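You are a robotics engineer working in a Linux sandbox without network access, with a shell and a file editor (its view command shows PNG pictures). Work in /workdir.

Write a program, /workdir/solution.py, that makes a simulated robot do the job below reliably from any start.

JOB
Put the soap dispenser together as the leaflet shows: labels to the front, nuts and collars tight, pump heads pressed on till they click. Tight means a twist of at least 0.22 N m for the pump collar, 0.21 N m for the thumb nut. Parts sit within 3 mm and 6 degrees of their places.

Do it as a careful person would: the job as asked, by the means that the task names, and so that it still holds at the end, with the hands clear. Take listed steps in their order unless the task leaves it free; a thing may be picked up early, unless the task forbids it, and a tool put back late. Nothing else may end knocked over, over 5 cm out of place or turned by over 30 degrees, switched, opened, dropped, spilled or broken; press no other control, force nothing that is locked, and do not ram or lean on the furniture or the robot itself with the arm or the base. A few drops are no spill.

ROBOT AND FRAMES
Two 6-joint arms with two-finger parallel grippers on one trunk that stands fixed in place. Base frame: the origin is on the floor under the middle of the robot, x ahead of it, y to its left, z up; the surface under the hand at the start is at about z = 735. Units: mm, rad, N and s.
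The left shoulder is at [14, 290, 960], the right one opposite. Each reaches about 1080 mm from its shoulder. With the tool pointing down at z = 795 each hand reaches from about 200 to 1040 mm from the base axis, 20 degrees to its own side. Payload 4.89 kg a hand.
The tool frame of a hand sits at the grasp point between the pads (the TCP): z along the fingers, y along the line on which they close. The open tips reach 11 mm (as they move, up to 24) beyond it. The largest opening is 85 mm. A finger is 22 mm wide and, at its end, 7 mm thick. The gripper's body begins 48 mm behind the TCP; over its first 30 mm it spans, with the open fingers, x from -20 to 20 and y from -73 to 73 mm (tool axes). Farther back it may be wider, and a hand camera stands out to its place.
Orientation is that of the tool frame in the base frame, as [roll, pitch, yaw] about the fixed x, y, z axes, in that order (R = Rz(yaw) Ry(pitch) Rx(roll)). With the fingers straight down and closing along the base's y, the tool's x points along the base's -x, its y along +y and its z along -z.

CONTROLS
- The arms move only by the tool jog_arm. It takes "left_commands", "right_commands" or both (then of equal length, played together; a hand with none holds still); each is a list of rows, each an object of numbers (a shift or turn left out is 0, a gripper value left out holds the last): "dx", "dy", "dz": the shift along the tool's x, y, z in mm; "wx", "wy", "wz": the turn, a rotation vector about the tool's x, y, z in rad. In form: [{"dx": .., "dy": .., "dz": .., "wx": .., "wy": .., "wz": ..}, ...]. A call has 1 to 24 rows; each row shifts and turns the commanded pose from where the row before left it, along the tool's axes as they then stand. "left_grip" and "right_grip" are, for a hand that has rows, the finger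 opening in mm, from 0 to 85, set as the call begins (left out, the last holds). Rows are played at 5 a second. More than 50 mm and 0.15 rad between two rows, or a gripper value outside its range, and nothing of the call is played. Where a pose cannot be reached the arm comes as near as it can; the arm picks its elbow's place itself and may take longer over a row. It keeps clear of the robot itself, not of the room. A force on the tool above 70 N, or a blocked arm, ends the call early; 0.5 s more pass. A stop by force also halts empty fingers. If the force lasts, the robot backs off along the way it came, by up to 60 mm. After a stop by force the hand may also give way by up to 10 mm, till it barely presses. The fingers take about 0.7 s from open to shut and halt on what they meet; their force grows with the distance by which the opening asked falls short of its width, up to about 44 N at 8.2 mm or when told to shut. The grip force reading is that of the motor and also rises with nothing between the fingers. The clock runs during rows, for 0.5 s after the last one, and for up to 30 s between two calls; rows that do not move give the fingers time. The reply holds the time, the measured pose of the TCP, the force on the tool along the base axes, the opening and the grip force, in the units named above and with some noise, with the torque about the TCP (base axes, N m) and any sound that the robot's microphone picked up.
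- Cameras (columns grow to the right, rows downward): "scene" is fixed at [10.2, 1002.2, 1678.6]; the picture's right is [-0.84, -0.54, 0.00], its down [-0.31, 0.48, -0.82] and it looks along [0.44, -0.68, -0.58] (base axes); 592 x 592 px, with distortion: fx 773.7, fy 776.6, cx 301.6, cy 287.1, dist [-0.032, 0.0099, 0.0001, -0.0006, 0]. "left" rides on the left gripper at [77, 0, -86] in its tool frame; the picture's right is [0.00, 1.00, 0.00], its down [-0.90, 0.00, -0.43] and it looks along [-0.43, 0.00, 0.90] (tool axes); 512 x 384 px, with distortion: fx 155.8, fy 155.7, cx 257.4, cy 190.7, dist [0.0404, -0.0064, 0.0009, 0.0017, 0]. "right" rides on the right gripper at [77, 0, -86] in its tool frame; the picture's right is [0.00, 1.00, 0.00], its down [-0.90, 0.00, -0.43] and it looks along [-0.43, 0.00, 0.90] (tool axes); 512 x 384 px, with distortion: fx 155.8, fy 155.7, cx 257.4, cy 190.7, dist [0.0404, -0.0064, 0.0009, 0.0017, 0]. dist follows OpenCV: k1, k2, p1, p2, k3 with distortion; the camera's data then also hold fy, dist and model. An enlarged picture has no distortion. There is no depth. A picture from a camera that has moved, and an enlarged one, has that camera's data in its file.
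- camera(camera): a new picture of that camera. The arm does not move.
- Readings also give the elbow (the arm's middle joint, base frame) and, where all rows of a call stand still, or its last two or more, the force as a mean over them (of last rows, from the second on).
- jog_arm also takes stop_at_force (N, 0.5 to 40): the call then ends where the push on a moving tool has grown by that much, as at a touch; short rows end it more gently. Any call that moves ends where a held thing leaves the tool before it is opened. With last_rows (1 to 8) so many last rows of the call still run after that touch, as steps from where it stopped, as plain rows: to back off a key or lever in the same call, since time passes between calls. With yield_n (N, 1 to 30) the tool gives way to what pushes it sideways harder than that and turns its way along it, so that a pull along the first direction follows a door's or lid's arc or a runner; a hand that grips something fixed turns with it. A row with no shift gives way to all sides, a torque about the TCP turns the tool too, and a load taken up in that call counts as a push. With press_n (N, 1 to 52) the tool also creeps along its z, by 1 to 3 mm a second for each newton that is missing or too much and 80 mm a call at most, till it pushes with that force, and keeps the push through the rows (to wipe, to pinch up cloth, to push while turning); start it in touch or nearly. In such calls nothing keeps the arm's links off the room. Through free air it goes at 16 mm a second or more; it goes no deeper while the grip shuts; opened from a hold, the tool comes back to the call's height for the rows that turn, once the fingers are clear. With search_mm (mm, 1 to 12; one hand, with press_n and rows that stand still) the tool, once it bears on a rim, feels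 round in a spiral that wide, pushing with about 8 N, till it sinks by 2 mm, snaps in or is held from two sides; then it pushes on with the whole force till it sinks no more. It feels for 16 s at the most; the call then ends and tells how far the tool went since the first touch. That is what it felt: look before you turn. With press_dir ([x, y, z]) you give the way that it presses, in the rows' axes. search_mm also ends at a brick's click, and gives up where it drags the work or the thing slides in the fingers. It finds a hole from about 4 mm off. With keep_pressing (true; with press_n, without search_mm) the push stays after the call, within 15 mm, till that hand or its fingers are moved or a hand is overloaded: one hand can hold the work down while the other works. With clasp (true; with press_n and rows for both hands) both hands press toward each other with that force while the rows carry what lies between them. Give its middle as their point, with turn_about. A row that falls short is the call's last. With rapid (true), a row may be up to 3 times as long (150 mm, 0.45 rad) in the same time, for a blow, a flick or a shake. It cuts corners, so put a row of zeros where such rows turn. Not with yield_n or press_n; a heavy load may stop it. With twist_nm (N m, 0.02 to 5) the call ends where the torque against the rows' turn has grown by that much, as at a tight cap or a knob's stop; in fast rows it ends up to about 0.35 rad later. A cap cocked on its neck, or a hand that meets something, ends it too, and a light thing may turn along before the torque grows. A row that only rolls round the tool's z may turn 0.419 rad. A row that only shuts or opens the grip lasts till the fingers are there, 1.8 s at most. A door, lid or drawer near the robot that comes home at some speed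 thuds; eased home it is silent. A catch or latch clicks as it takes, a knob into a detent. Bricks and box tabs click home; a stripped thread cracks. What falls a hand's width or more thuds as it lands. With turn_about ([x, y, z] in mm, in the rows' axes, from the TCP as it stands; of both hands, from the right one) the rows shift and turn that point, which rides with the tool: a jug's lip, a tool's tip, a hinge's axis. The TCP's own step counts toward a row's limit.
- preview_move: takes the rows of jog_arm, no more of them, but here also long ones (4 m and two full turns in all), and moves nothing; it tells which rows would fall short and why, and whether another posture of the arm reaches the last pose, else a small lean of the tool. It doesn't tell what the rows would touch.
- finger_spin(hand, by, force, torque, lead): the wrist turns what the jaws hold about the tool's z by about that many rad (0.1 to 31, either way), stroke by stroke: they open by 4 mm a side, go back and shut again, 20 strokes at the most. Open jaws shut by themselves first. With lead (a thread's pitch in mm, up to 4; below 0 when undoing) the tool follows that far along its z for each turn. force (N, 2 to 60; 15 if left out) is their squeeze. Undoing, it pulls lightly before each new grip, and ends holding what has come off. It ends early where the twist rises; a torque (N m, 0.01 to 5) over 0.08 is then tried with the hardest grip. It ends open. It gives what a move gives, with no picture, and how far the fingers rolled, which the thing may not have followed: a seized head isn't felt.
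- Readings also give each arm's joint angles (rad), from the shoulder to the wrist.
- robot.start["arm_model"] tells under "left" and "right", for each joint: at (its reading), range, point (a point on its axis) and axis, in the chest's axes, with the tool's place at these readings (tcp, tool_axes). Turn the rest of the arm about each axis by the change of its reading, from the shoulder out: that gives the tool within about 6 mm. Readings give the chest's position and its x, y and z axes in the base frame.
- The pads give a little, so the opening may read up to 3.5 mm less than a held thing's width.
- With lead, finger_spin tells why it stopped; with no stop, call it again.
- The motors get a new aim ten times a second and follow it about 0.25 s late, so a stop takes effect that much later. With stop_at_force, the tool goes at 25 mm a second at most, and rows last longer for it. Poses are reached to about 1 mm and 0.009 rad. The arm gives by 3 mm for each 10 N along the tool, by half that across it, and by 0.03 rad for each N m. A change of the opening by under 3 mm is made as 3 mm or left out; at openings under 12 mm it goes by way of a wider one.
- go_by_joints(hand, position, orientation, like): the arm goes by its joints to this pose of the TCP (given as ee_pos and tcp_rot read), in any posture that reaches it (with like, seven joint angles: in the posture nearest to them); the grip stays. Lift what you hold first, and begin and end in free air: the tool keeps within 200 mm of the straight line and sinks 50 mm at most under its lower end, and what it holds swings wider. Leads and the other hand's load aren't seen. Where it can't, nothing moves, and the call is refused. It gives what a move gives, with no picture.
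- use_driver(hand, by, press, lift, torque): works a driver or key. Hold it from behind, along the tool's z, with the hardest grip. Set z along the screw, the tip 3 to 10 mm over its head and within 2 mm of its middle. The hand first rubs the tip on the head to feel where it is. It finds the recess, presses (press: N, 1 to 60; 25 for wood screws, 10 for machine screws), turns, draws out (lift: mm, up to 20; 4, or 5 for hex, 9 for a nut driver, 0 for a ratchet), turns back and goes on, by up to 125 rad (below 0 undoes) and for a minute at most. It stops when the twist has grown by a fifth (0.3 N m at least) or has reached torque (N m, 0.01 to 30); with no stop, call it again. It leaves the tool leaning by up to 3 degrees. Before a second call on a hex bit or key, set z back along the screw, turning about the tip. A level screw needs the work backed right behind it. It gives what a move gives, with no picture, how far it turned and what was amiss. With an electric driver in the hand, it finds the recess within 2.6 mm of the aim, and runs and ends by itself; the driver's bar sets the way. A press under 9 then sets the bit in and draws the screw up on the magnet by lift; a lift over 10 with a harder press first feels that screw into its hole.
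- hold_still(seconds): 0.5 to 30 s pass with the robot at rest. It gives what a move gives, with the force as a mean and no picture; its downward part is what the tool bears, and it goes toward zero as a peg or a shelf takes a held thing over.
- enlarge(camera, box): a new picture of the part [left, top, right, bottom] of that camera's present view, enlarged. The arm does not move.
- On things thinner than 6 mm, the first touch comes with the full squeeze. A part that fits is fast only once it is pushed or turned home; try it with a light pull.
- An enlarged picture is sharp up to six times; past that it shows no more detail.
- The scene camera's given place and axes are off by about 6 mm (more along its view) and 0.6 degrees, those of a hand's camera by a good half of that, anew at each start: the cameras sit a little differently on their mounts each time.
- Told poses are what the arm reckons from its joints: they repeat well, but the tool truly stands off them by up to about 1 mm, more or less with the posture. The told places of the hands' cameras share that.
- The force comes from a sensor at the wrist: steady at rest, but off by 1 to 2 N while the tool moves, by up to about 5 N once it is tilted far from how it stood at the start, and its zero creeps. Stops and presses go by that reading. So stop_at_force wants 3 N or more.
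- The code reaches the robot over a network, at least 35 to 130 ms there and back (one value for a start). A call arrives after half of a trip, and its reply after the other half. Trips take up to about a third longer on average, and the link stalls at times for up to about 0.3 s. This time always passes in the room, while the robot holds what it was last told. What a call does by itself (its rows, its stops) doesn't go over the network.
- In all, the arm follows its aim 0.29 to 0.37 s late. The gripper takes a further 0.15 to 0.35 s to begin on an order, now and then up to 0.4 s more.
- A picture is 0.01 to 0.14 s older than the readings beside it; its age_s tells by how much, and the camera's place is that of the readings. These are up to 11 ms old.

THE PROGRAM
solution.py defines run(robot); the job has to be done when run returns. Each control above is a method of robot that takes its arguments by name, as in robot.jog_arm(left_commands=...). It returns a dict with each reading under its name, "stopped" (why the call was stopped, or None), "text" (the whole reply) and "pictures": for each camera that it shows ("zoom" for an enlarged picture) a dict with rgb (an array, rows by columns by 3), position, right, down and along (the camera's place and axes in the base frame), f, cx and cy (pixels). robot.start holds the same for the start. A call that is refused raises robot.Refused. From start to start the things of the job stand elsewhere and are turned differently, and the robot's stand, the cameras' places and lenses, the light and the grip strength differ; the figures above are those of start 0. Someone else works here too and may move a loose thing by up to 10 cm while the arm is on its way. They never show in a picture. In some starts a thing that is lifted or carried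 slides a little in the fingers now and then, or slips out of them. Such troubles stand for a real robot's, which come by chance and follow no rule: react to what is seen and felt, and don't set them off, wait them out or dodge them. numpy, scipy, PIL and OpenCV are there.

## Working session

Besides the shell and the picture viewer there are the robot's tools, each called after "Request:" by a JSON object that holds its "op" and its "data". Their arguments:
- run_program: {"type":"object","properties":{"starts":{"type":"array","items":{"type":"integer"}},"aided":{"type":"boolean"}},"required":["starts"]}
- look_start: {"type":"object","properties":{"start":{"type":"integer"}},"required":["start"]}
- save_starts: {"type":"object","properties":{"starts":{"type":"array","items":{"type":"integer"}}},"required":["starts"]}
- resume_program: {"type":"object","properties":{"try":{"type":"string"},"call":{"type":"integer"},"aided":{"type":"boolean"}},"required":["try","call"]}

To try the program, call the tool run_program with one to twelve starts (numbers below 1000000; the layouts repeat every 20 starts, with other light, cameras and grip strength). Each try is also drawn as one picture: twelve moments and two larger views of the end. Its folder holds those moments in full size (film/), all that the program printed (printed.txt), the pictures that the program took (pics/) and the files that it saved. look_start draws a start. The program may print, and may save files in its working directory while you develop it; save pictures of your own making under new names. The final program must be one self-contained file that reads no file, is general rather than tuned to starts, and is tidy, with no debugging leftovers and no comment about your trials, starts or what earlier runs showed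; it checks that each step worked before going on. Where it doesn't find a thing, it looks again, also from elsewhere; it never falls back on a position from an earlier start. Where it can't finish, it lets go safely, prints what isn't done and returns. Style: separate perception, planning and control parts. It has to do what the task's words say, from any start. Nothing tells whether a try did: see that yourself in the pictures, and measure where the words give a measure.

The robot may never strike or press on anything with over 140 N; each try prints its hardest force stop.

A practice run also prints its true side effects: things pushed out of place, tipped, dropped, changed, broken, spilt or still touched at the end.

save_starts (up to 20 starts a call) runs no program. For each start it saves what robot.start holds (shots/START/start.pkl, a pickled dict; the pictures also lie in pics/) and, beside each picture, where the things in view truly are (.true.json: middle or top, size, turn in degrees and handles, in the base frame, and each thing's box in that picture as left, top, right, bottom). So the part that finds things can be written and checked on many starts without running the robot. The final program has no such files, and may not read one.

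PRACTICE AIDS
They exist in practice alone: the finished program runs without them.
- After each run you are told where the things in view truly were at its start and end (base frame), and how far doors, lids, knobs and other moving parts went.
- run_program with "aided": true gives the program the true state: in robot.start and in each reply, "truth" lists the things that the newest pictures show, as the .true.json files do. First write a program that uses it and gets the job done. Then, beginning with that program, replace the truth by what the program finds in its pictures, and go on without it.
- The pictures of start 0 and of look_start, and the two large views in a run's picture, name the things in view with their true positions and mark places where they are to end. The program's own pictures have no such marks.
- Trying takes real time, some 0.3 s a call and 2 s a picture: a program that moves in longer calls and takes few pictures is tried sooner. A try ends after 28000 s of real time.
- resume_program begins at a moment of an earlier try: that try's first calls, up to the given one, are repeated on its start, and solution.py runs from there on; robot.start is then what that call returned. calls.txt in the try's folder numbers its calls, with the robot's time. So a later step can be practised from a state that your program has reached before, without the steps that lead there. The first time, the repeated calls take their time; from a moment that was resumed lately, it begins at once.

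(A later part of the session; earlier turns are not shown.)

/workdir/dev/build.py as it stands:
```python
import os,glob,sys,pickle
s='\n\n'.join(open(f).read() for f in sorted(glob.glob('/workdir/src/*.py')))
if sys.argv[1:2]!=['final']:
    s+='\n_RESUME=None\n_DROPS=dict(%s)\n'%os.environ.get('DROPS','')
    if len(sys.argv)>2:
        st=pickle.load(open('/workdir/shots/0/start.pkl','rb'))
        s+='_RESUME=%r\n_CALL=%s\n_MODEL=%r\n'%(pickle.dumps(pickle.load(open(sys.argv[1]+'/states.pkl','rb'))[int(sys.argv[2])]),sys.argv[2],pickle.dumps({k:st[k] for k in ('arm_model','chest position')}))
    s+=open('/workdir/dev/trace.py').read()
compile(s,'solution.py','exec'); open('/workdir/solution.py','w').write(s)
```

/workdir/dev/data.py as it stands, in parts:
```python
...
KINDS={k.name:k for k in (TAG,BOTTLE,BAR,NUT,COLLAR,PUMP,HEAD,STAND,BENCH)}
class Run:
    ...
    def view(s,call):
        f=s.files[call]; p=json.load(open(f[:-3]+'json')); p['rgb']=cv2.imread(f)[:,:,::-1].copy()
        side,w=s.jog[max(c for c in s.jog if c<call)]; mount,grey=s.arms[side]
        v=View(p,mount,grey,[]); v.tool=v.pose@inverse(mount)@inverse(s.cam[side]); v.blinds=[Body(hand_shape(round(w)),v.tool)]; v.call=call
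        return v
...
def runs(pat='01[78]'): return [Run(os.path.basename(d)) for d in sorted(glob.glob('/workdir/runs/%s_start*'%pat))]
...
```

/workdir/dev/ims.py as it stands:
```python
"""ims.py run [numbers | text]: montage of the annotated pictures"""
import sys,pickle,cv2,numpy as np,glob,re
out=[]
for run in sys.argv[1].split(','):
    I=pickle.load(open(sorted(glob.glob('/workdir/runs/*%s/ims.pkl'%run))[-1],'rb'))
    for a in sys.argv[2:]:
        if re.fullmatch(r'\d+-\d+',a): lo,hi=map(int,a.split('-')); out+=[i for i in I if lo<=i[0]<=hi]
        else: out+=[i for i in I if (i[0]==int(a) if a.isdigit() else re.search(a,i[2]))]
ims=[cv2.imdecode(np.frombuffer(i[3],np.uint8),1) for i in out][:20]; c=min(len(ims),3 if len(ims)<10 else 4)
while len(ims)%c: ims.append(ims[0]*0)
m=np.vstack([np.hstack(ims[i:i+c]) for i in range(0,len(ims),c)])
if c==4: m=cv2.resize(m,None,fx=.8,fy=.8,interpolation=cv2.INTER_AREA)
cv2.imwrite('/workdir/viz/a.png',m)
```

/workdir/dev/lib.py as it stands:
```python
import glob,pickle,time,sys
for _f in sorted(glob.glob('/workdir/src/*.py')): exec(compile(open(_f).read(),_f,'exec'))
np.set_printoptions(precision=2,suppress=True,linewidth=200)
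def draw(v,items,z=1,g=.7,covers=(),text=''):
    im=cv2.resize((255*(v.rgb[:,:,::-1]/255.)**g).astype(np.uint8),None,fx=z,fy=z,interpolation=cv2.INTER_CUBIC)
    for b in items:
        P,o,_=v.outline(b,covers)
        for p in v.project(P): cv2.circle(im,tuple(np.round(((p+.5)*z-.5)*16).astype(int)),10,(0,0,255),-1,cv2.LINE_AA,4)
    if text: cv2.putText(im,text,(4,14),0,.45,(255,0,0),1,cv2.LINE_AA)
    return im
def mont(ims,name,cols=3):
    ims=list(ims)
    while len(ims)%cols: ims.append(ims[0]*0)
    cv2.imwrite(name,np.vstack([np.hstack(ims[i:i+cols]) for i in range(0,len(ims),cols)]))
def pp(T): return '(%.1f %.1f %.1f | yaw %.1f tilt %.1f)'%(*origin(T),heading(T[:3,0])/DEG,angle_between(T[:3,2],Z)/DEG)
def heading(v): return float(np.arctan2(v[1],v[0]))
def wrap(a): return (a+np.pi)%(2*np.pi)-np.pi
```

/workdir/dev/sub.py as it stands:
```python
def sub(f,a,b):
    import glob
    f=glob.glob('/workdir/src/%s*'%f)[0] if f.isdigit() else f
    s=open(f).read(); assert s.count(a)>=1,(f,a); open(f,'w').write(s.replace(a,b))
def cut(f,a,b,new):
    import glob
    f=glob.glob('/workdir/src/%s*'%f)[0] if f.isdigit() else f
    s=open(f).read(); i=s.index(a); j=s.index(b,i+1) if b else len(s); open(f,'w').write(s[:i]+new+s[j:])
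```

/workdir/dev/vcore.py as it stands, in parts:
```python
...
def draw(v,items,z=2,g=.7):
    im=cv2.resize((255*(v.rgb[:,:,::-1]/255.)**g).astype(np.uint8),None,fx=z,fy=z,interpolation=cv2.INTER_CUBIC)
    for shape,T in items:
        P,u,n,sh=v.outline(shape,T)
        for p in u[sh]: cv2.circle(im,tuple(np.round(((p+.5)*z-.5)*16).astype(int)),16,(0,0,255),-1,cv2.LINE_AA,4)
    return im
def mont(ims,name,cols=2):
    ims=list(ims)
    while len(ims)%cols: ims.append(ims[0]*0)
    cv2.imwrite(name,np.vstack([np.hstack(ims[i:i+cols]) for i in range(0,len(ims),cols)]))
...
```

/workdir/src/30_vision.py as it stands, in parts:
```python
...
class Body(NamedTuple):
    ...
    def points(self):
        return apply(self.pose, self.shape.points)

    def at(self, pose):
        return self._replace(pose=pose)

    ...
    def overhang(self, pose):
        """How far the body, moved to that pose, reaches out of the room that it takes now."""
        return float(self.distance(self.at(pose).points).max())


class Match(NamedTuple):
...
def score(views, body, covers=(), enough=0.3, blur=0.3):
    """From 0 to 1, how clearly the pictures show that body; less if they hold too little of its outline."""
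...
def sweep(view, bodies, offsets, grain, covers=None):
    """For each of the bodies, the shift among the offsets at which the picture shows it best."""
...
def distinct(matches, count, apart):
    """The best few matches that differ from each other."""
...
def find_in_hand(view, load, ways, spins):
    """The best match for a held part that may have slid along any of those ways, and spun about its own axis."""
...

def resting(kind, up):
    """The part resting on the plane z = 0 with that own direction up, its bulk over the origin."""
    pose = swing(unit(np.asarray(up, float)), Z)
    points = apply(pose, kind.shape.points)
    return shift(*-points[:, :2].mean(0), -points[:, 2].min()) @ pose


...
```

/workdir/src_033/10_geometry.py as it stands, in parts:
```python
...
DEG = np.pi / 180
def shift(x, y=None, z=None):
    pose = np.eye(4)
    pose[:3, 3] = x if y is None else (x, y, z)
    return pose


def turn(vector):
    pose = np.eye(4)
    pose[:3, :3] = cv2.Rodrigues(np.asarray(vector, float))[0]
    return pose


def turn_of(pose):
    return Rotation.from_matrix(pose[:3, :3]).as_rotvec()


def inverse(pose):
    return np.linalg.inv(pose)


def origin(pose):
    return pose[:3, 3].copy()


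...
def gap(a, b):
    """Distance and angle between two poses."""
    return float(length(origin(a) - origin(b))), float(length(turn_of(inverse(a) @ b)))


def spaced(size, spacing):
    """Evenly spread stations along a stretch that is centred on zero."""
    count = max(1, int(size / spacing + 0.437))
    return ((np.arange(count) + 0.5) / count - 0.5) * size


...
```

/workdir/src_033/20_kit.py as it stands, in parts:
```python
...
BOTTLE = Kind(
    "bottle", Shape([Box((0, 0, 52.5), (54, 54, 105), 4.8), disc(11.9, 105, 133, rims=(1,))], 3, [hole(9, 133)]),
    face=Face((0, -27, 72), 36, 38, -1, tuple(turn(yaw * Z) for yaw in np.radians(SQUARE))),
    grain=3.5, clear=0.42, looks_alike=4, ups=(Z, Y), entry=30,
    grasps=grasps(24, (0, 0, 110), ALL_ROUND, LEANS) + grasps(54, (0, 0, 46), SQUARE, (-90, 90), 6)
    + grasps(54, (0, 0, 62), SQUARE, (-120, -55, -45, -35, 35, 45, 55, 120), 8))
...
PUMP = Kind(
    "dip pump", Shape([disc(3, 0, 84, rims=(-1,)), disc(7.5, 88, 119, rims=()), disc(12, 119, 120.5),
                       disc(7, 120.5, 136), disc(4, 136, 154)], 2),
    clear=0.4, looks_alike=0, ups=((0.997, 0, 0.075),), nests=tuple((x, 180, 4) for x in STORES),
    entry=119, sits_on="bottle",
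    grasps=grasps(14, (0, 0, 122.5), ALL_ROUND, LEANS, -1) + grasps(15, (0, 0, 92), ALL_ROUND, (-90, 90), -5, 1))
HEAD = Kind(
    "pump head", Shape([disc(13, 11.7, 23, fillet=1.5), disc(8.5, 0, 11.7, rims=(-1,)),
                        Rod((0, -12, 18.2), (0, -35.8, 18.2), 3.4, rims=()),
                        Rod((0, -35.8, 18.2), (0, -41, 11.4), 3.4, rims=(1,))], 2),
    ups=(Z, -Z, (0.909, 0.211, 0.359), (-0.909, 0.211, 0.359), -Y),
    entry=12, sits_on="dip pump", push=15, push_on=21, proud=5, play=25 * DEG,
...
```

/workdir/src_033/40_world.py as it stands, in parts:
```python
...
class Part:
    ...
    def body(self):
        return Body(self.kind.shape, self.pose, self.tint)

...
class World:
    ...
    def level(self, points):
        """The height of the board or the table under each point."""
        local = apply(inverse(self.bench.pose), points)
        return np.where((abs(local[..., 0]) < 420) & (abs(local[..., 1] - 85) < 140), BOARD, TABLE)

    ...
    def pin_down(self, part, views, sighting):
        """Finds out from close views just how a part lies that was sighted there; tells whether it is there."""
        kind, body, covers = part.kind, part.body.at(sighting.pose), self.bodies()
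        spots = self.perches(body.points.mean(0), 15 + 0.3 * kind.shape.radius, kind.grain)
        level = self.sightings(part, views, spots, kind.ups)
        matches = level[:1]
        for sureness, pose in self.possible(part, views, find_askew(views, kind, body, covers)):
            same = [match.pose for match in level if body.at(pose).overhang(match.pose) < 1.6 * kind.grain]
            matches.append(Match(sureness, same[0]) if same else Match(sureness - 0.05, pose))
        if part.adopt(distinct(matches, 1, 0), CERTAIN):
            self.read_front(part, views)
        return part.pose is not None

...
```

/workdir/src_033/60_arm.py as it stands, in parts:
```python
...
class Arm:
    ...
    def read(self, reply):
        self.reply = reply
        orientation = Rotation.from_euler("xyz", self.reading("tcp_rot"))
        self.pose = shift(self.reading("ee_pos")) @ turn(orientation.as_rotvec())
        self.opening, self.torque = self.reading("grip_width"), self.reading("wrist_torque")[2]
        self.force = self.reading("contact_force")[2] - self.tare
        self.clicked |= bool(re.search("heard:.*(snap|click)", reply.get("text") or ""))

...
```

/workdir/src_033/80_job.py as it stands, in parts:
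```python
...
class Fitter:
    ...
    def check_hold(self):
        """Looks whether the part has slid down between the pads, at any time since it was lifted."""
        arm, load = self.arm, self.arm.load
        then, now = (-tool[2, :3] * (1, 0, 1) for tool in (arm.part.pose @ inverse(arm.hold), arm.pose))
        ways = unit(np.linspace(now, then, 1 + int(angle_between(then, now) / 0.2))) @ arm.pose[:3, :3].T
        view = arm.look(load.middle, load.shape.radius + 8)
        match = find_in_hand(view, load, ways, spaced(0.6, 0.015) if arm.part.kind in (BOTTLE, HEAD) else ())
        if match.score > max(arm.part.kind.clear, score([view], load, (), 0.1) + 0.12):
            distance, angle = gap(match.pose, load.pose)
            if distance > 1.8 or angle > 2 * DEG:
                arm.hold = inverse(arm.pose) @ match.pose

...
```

View /workdir/viz/a.png

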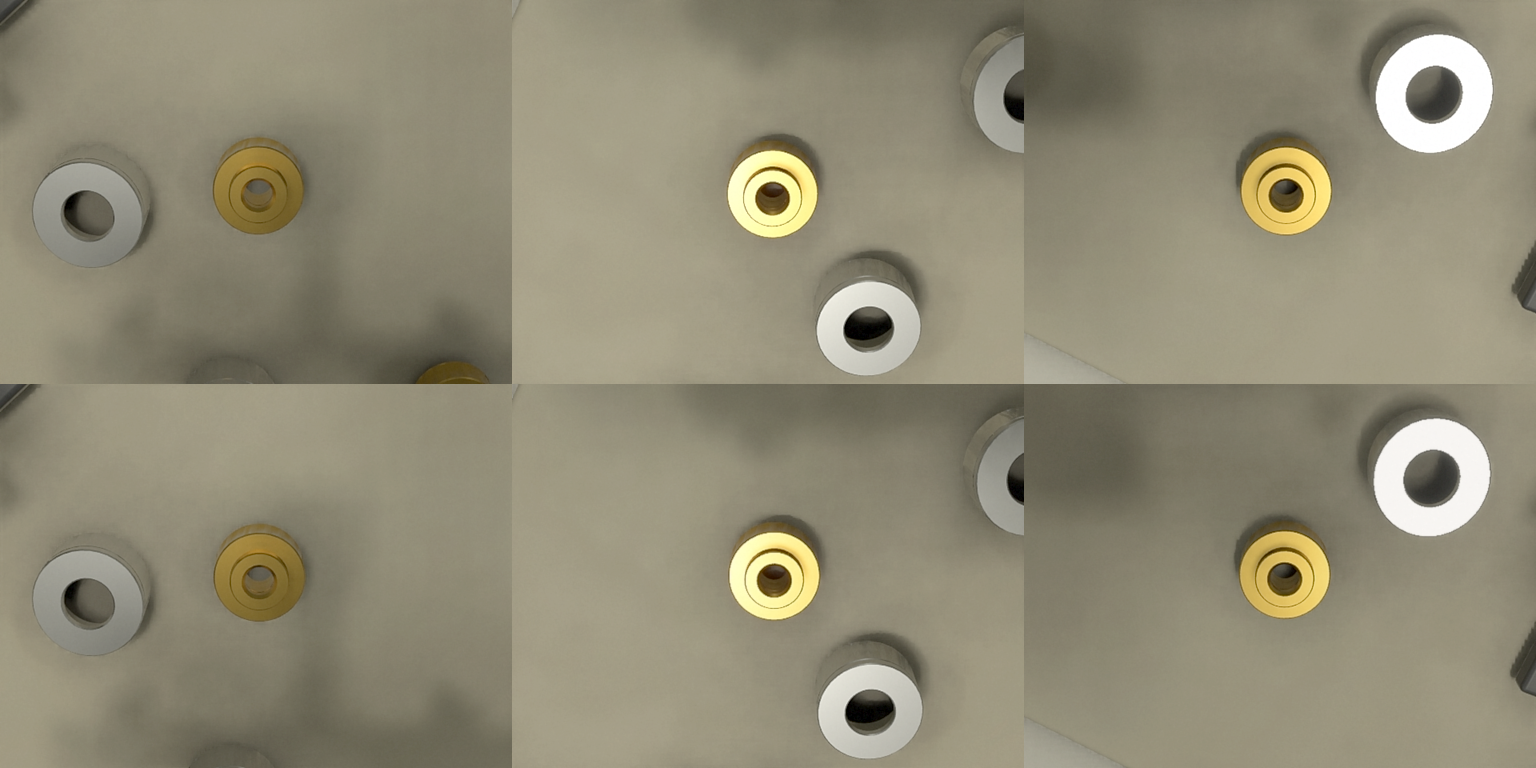

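```bash
cd /workdir && cat > /tmp/e.py <<'E'
exec(open('/workdir/dev/sub.py').read())
sub('40','''            same = [match.pose for match in level if body.at(pose).overhang(match.pose) < 1.6 * kind.grain]
''','''            askew = body.at(pose)
            sunk = (self.level(askew.points) - askew.points[:, 2]).max() > kind.grain
            same = [match.pose for match in level if askew.overhang(match.pose) < (3 if sunk else 1.6) * kind.grain]
''')
E
python3 /tmp/e.py; sed -n 208,220p runs/034_start407/printed.txt | cut -c1-170; python3 dev/ims.py 034_start407 37 42 43 46 49 50
```

```text
    #191 t418 l n1  p[739.2, 227.6, 920.6] F[-0.3, 0.1, 0.8] Mz0.00 w36.4 g0 y-155.5  
    #192 t420 l n9 {'force': 8} p[738.9, 227.6, 881.1] F[0.4, 0.5, 0.2] Mz-0.01 w36.4 g0 y-155.5  
    #193 t422 l n1 {'grip': 14.0} p[738.9, 227.6, 881.1] F[0.0, 0.5, 0.3] Mz0.00 w24.0 g39 y-155.5  
    #194 t423 l n4  p[738.9, 227.6, 926.1] F[0.0, 0.5, -0.8] Mz-0.03 w24.0 g39 y-155.5  
MOUNT #194 ('bottle', (78, 0, 12)) (699.3 -103.8 759.0 yaw -91.0 tilt 0.0) real 609
    #195 t428 l n18  p[698.6, -104.5, 972.2] F[0.3, 0.8, -0.3] Mz-0.02 w24.0 g39 y119.1  
  inhand bottle 43 score 0.54 was 0.49 [ 0.01  0.   -1.2 ] spin 0.4 
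  near stand [44, 45] score 0.64 (700.5 -25.7 747.0 yaw -91.1 tilt 0.0) moved [-0.24  0.1  -0.  ] 0.1 
    #199 t430 l n1  p[698.7, -104.3, 971.9] F[0.5, 0.4, -0.8] Mz-0.02 w24.0 g39 y119.1  
    #200 t432 l n4  p[698.8, -104.2, 926.1] F[0.1, 0.2, 0.0] Mz-0.01 w24.0 g39 y119.1  
    #201 t433 l n1  p[699.4, -105.1, 926.9] F[0.3, 0.0, -0.2] Mz-0.02 w24.0 g39 y118.6  
    #202 t435 l n13 {'force': 6.0} p[699.0, -104.7, 921.2] F[0.0, 0.2, 0.9] Mz0.02 w24.0 g39 y118.6 STOP the force on the tool changed by as much as was as 
    #203 t436 l n2  p[699.9, -104.2, 923.7] F[0.2, 0.0, -0.6] Mz-0.03 w24.0 g39 y118.6  
```

View /workdir/viz/a.png

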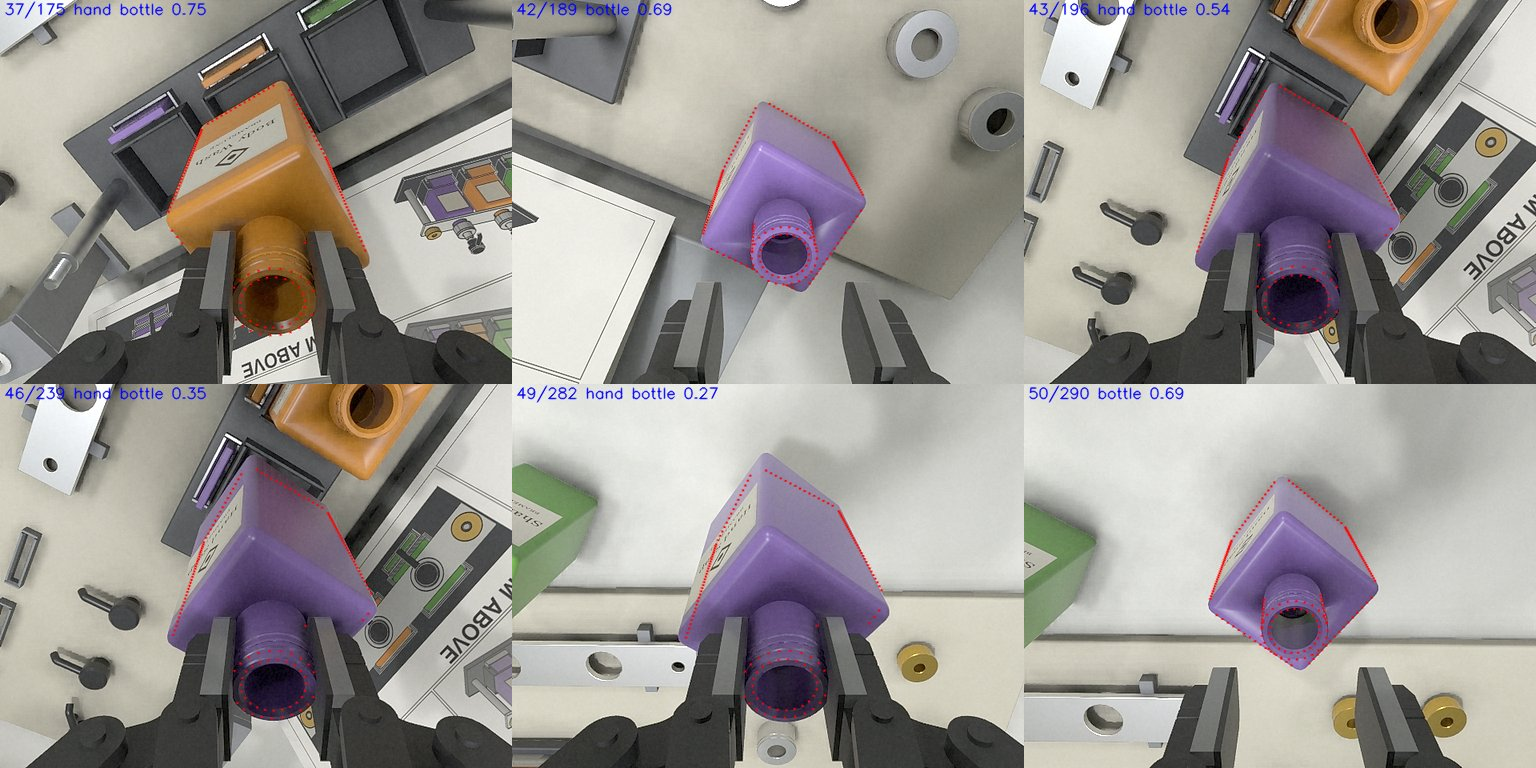

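```bash
cd /workdir && grep -n "hand.pkl" dev/*.py | cut -c1-120; grep -n "_inhand" -B1 -A4 dev/trace.py | cut -c1-260; cat dev/t35.py | head -30; grep -n "def turned" -A4 src/10_geometry.py
```

```text
dev/t34.py:6:    for (call,name,tint,pose,ways),l in zip(pickle.load(open(r.d+'/hand.pkl','rb')),L):
dev/t35.py:4:for (call,name,tint,pose,ways) in pickle.load(open(r.d+'/hand.pkl','rb')):
dev/trace.py:57:    m = _inhand(view, load, ways, spins); kind = _A[0].fitter.arm.part.kind; _HAND.append((_N[0], kind.n
54-    return ms
55:_inhand = find_in_hand; _HAND = []
56-def find_in_hand(view, load, ways, spins):
57:    m = _inhand(view, load, ways, spins); kind = _A[0].fitter.arm.part.kind; _HAND.append((_N[0], kind.name, load.tint, load.pose, ways)); _pickle.dump(_HAND, open('hand.pkl', 'wb'))
58-    print('  inhand', kind.name, _draw(view, [load.at(m.pose)], (), 'hand %s %.2f' % (kind.name, m.score)), 'score %.2f was %.2f' % (m.score, score([view], load, (), .1)), origin(m.pose - load.pose), 'spin %.1f' % (gap(m.pose, load.pose)[1] / DEG), _true(ki
59-    return m
60-def _pin(f, self, part, views, sighting):
61-    t = _time.process_time(); _keep(); r = f(self, part, views, sighting); b = part.body.at(part.pose if r else _BEST[0].pose if _BEST else sighting.pose)
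exec(open('/workdir/dev/data.py').read())
ims=[]
r=Run('026_start118')
for (call,name,tint,pose,ways) in pickle.load(open(r.d+'/hand.pkl','rb')):
    if call in (1288,1305):
        v=r.view(call); load=Body(HEAD.shape,pose,tint); m=find_in_hand(v,load,ways,spaced(.6,.015)); ims.append(draw(v,[load.at(m.pose)],text=str(call)))
E={}
for r in runs('02[457]'):
    for n in r.nears('pump head|name tag|bottle|lock bar'):
        if n['d'] is None or length(n['d'])>8 or n['call'] not in r.files: continue
        v=r.view(n['call']); k=n['kind']; w=r.world(n['call'],True)
        b=Body(k.shape,n['pose'],'black' if k is HEAD else ''); 
        if k in (TAG,BOTTLE): b=b._replace(tint=tint_of(v,b))
        cov=[c for c in w.bodies() if not (c.shape is k.shape and gap(c.pose,b.pose)[0]<10)]
        m=find_near([v],k,b,cov,8,8/k.shape.radius)[0]
        per=360/(k.looks_alike); f=lambda P:(n['yaw']-heading(P[:3,0])/DEG+per/2)%per-per/2
        E.setdefault(k.name,[]).append((f(n['pose']),f(m.pose)))
        if abs(f(m.pose))>2 or gap(m.pose,b.pose)[1]>1.5*DEG or gap(m.pose,b.pose)[0]>1: print(r.name,n['call'],k.name,'z%.0f'%b.pose[2,3],'%.2f->%.2f'%(n['score'],m.score),'%.1f->%.1f'%E[k.name][-1],n['d'],origin(m.pose-b.pose)); ims.append(draw(v,[b.at(m.pose)],covers=cov,text=r.name+' %d'%n['call']))
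for k,e in E.items(): print(k,len(e),np.std(e,0),np.abs(e).max(0))
mont(ims[:9],'viz/a.png')
57:def turned(pose, vector, pivot):
58-    """The pose turned about a point."""
59-    return shift(pivot) @ turn(vector) @ shift(-pivot) @ pose
60-
61-
```

```bash
cd /workdir && cat > /tmp/e.py <<'E'
exec(open('/workdir/dev/sub.py').read())
cut('30','def find_in_hand','def resting','''def find_in_hand(view, load, ways, attitudes):
    """The best match for a held part that may have slid along any of those ways, and turned to any of those poses."""
    slides = (np.arange(0, 12, 0.4)[:, None, None] * ways).reshape(-1, 3)
    tried = sweep(view, [load.at(pose) for pose in attitudes], slides, 0.6, ())
    poses = [shift(slide) @ load.pose for slide in slides] + [match.pose for match in tried]
    return distinct([Match(score([view], load.at(pose), (), 0.1) - 0.5 * gap(pose, load.pose)[1], pose)
                     for pose in poses], 1, 0)[0]


''')
sub('80','''        """Looks whether the part has slid down between the pads, at any time since it was lifted."""
        arm, load = self.arm, self.arm.load
''','''        """Looks whether the part has slid down or turned between the pads, at any time since it was lifted."""
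        arm, load, kind = self.arm, self.arm.load, self.arm.part.kind
''')
sub('80','''        match = find_in_hand(view, load, ways, spaced(0.6, 0.015) if arm.part.kind in (BOTTLE, HEAD) else ())
        if match.score > max(arm.part.kind.clear, score([view], load, (), 0.1) + 0.12):
''','''        spun = [load.pose @ turn(angle * Z) for angle in spaced(0.6, 0.015) if kind in (BOTTLE, HEAD)]
        swung = [arm.pose @ turn(angle * Y) @ arm.hold for angle in spaced(0.3, 0.006) if kind in (BOTTLE, PUMP)]
        match = find_in_hand(view, load, ways, spun + swung)
        if match.score > max(kind.clear, score([view], load, (), 0.1) + 0.12):
''')
E
python3 /tmp/e.py; cat > dev/t45.py <<'E'
exec(open('/workdir/dev/data.py').read())
ims=[];n=0
for r in runs('02[4567]')+runs('03[04]'):
    if not os.path.exists(r.d+'/hand.pkl'): continue
    for (call,name,tint,pose,ways) in pickle.load(open(r.d+'/hand.pkl','rb')):
        kind=KINDS[name]
        if kind not in (BOTTLE,PUMP) or call not in r.files: continue
        v=r.view(call); load=Body(kind.shape,pose,tint); hold=inverse(v.tool)@pose; n+=1
        spun=[load.pose@turn(a*Z) for a in spaced(.6,.015) if kind is BOTTLE]; swung=[v.tool@turn(a*Y)@hold for a in spaced(.3,.006)]
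        a=find_in_hand(v,load,ways,spun); b=find_in_hand(v,load,ways,spun+swung); s0=score([v],load,(),.1)
        d,an=gap(b.pose,load.pose)
        if b.score>max(kind.clear,s0+.12) and (d>1.8 or an>2*DEG) and b.score>a.score:
            print(r.name,call,name,'%.2f %.2f %.2f'%(s0,a.score,b.score),origin(a.pose-pose),origin(b.pose-pose),'%.1f'%(an/DEG)); ims.append(draw(v,[load.at(b.pose)],text=r.name+' %d'%call))
print(n); mont(ims[:12],'viz/a.png',4)
E
time python3 dev/t45.py
```

```text
026_start121 239 bottle 0.65 0.81 0.83 [ 0.   0.  -4.8] [-0.88  0.83 -5.59] 0.5
027_start209 186 bottle 0.02 0.13 0.62 [-0.  -0.  -4.4] [-6.28  5.68 -4.96] 3.6
027_start209 229 bottle 0.08 0.08 0.57 [-0.  -0.  -3.2] [-9.85  8.92 -3.35] 5.7
027_start209 272 bottle 0.11 0.15 0.49 [ 0.    0.01 -6.4 ] [-8.16  2.25 -6.16] 3.6
030_start317 138 bottle 0.49 0.55 0.69 [ 0.  -0.  -1.2] [-1.45 -1.39 -0.77] 0.9
034_start400 150 bottle 0.51 0.81 0.84 [ 1.79  3.12 -0.  ] [2.3  3.98 0.14] 1.9
034_start402 134 bottle 0.44 0.71 0.72 [ 0.02 -0.01 -6.4 ] [-0.76 -0.95 -6.4 ] 0.5
300
real	1m36.555s
user	1m34.442s
sys	0m1.008s
```

View /workdir/viz/a.png

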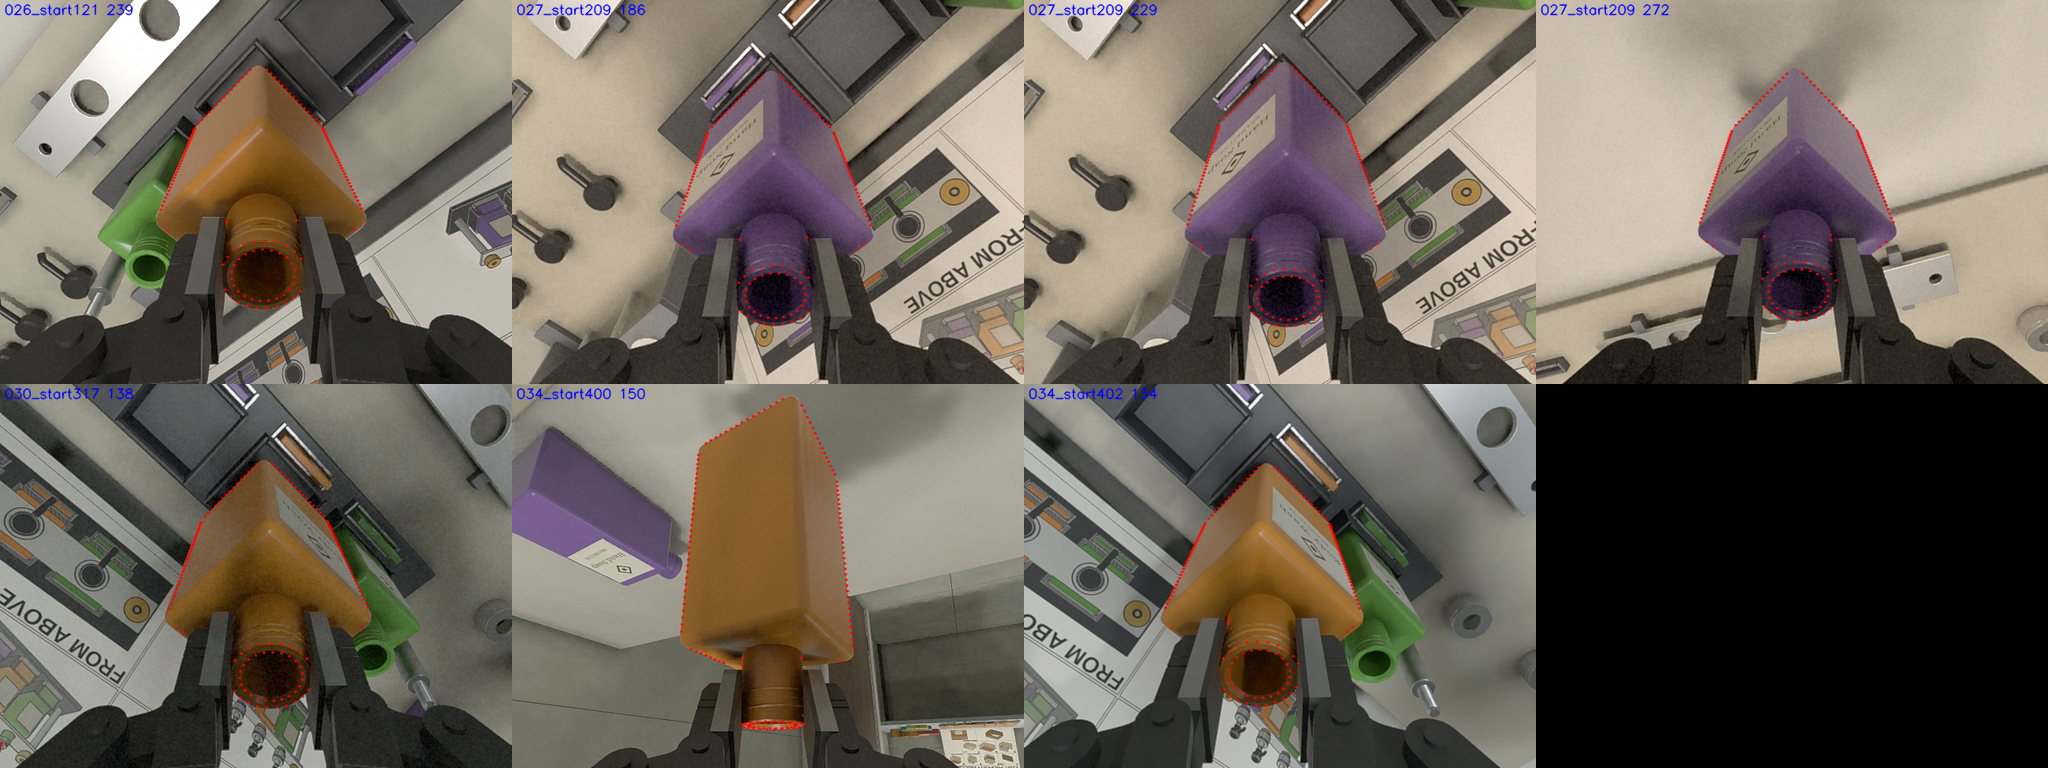

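```bash
cd /workdir && cat > dev/t46.py <<'E'
exec(open('/workdir/dev/data.py').read())
ims=[];n=0
for r in [Run('034_start407')]:
    for (call,name,tint,pose,ways) in pickle.load(open(r.d+'/hand.pkl','rb')):
        kind=KINDS[name]
        if call not in (196,239,282): continue
        v=r.view(call); load=Body(kind.shape,pose,tint); hold=inverse(v.tool)@pose; s0=score([v],load,(),.1)
        for nm,att in (('both',[v.tool@turn(a*Y)@hold@turn(b*Z) for a in spaced(.24,.01) for b in spaced(.5,.025)]),('x',[v.tool@turn(a*Y+b*X)@hold for a in spaced(.24,.01) for b in spaced(.1,.008)])):
            t=time.time(); b=find_in_hand(v,load,ways,att)
            print(call,nm,'%.2f %.2f'%(s0,b.score),origin(b.pose-pose),v.tool[:3,:3].T@turn_of(b.pose@inverse(pose))/DEG,time.time()-t); ims.append(draw(v,[load.at(b.pose)],text=nm+' %d'%call))
mont(ims[:12],'viz/a.png',2)
E
time python3 dev/t46.py
```

```text
196 both 0.50 0.53 [ 0.01  0.   -1.2 ] [ 0.  0. -0.] 0.8902068138122559
196 x 0.50 0.53 [ 0.17  0.86 -1.19] [-0.24  0.29  0.  ] 0.5603573322296143
239 both 0.35 0.40 [-3.57  6.45  0.27] [0.17 3.16 6.44] 0.933539628982544
239 x 0.35 0.39 [ 5.69 -2.22  0.12] [-1.67 -2.01  0.  ] 0.5699355602264404
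282 both 0.25 0.51 [-7.4   0.02  0.2 ] [0.17 3.15 6.44] 0.9088473320007324
282 x 0.25 0.43 [-7.41 -2.79  0.22] [1.19 3.15 0.  ] 0.551811933517456
real	0m5.120s
user	0m5.134s
sys	0m0.081s
```

```bash
cd /workdir && python3 -c "
import pickle; print(sorted(pickle.load(open('runs/034_start409/states.pkl','rb')))[:14])"; DROPS="steps=2" python3 dev/build.py runs/034_start409 59; awk 'length>120' src/*.py
```

```text
[49, 59, 73, 95, 347]
```

```bash
cd /workdir && DROPS="steps=2" python3 dev/build.py runs/034_start409 95
```

```text
(no output)
```

Request:
{"op": "resume_program", "data": {"try": "034_start409", "call": 95}}

```text
start 409: the program ran to its end; ended at 598 s after 214 calls; force stops 0; side effects: none; picture: runs/035_start409/film.png
truly, at the start (base frame, mm): dispenser stand middle [709.0, 48.0, 816.0], turned -87.0 degrees; green dispenser bottle middle [728.0, 348.0, 813.0], turned -87.0 degrees; dip pump middle [760.0, -174.0, 828.0], turned -87.0 degrees; green name tag middle [588.0, -333.0, 764.0], turned -87.0 degrees; orange dispenser bottle middle [820.0, 538.0, 762.0], turned -124.0 degrees; dip pump middle [764.0, -249.0, 828.0], turned -87.0 degrees; orange name tag middle [581.0, -184.0, 764.0], turned -87.0 degrees; purple dispenser bottle middle [733.0, 263.0, 813.0], turned -87.0 degrees; dip pump middle [768.0, -324.0, 828.0], turned -87.0 degrees; purple name tag middle [584.0, -258.0, 764.0], turned -87.0 degrees; lock bar middle [569.0, 41.0, 759.0], turned -87.0 degrees; pump collar middle [638.0, 343.0, 757.0], turned -87.0 degrees; pump head middle [660.0, -179.0, 758.0], turned -87.0 degrees; pump collar middle [647.0, 441.0, 757.0], turned -57.0 degrees; pump head middle [664.0, -254.0, 758.0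], turned -87.0 degrees; pump collar middle [643.0, 258.0, 757.0], turned -87.0 degrees
truly, at the end (base frame, mm): dispenser stand middle [709.0, 48.0, 816.0], turned -87.0 degrees; green dispenser bottle middle [710.0, 126.0, 825.0], turned -87.0 degrees; dip pump middle [760.0, -174.0, 828.0], turned -87.0 degrees; green name tag middle [671.0, 124.0, 776.0], turned -87.0 degrees; orange dispenser bottle middle [714.0, 49.0, 825.0], turned -87.0 degrees; dip pump middle [764.0, -249.0, 828.0], turned -87.0 degrees; orange name tag middle [675.0, 47.0, 776.0], turned -86.0 degrees; purple dispenser bottle middle [718.0, -29.0, 825.0], turned -87.0 degrees; dip pump middle [768.0, -324.0, 828.0], turned -87.0 degrees; purple name tag middle [679.0, -31.0, 776.0], turned -87.0 degrees; lock bar middle [569.0, 41.0, 759.0], turned -87.0 degrees; pump collar middle [638.0, 343.0, 757.0], turned -87.0 degrees; pump head middle [660.0, -179.0, 758.0], turned -87.0 degrees; pump collar middle [647.0, 441.0, 757.0], turned -57.0 degrees; pump head middle [664.0, -254.0, 758.0], turned -87.0 degrees; pump collar middle [643.0, 258.0, 757.0], turned -87.0 degrees
..................................................................................................................................................................................................................................................................................................................................................................................................................................................................................................................................................................................................................................................................................................................................................................................................................................................................................................................................................................................................................................................................................................................................................................................................................................................................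.................................................................................................................................................................................................................................................................................................................................................................................................................................................................................................................................................................................................................................................................................................................................................................................................................................................................................................................................................................................................................................................................................................................................................................................................................................................................................................................................
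```

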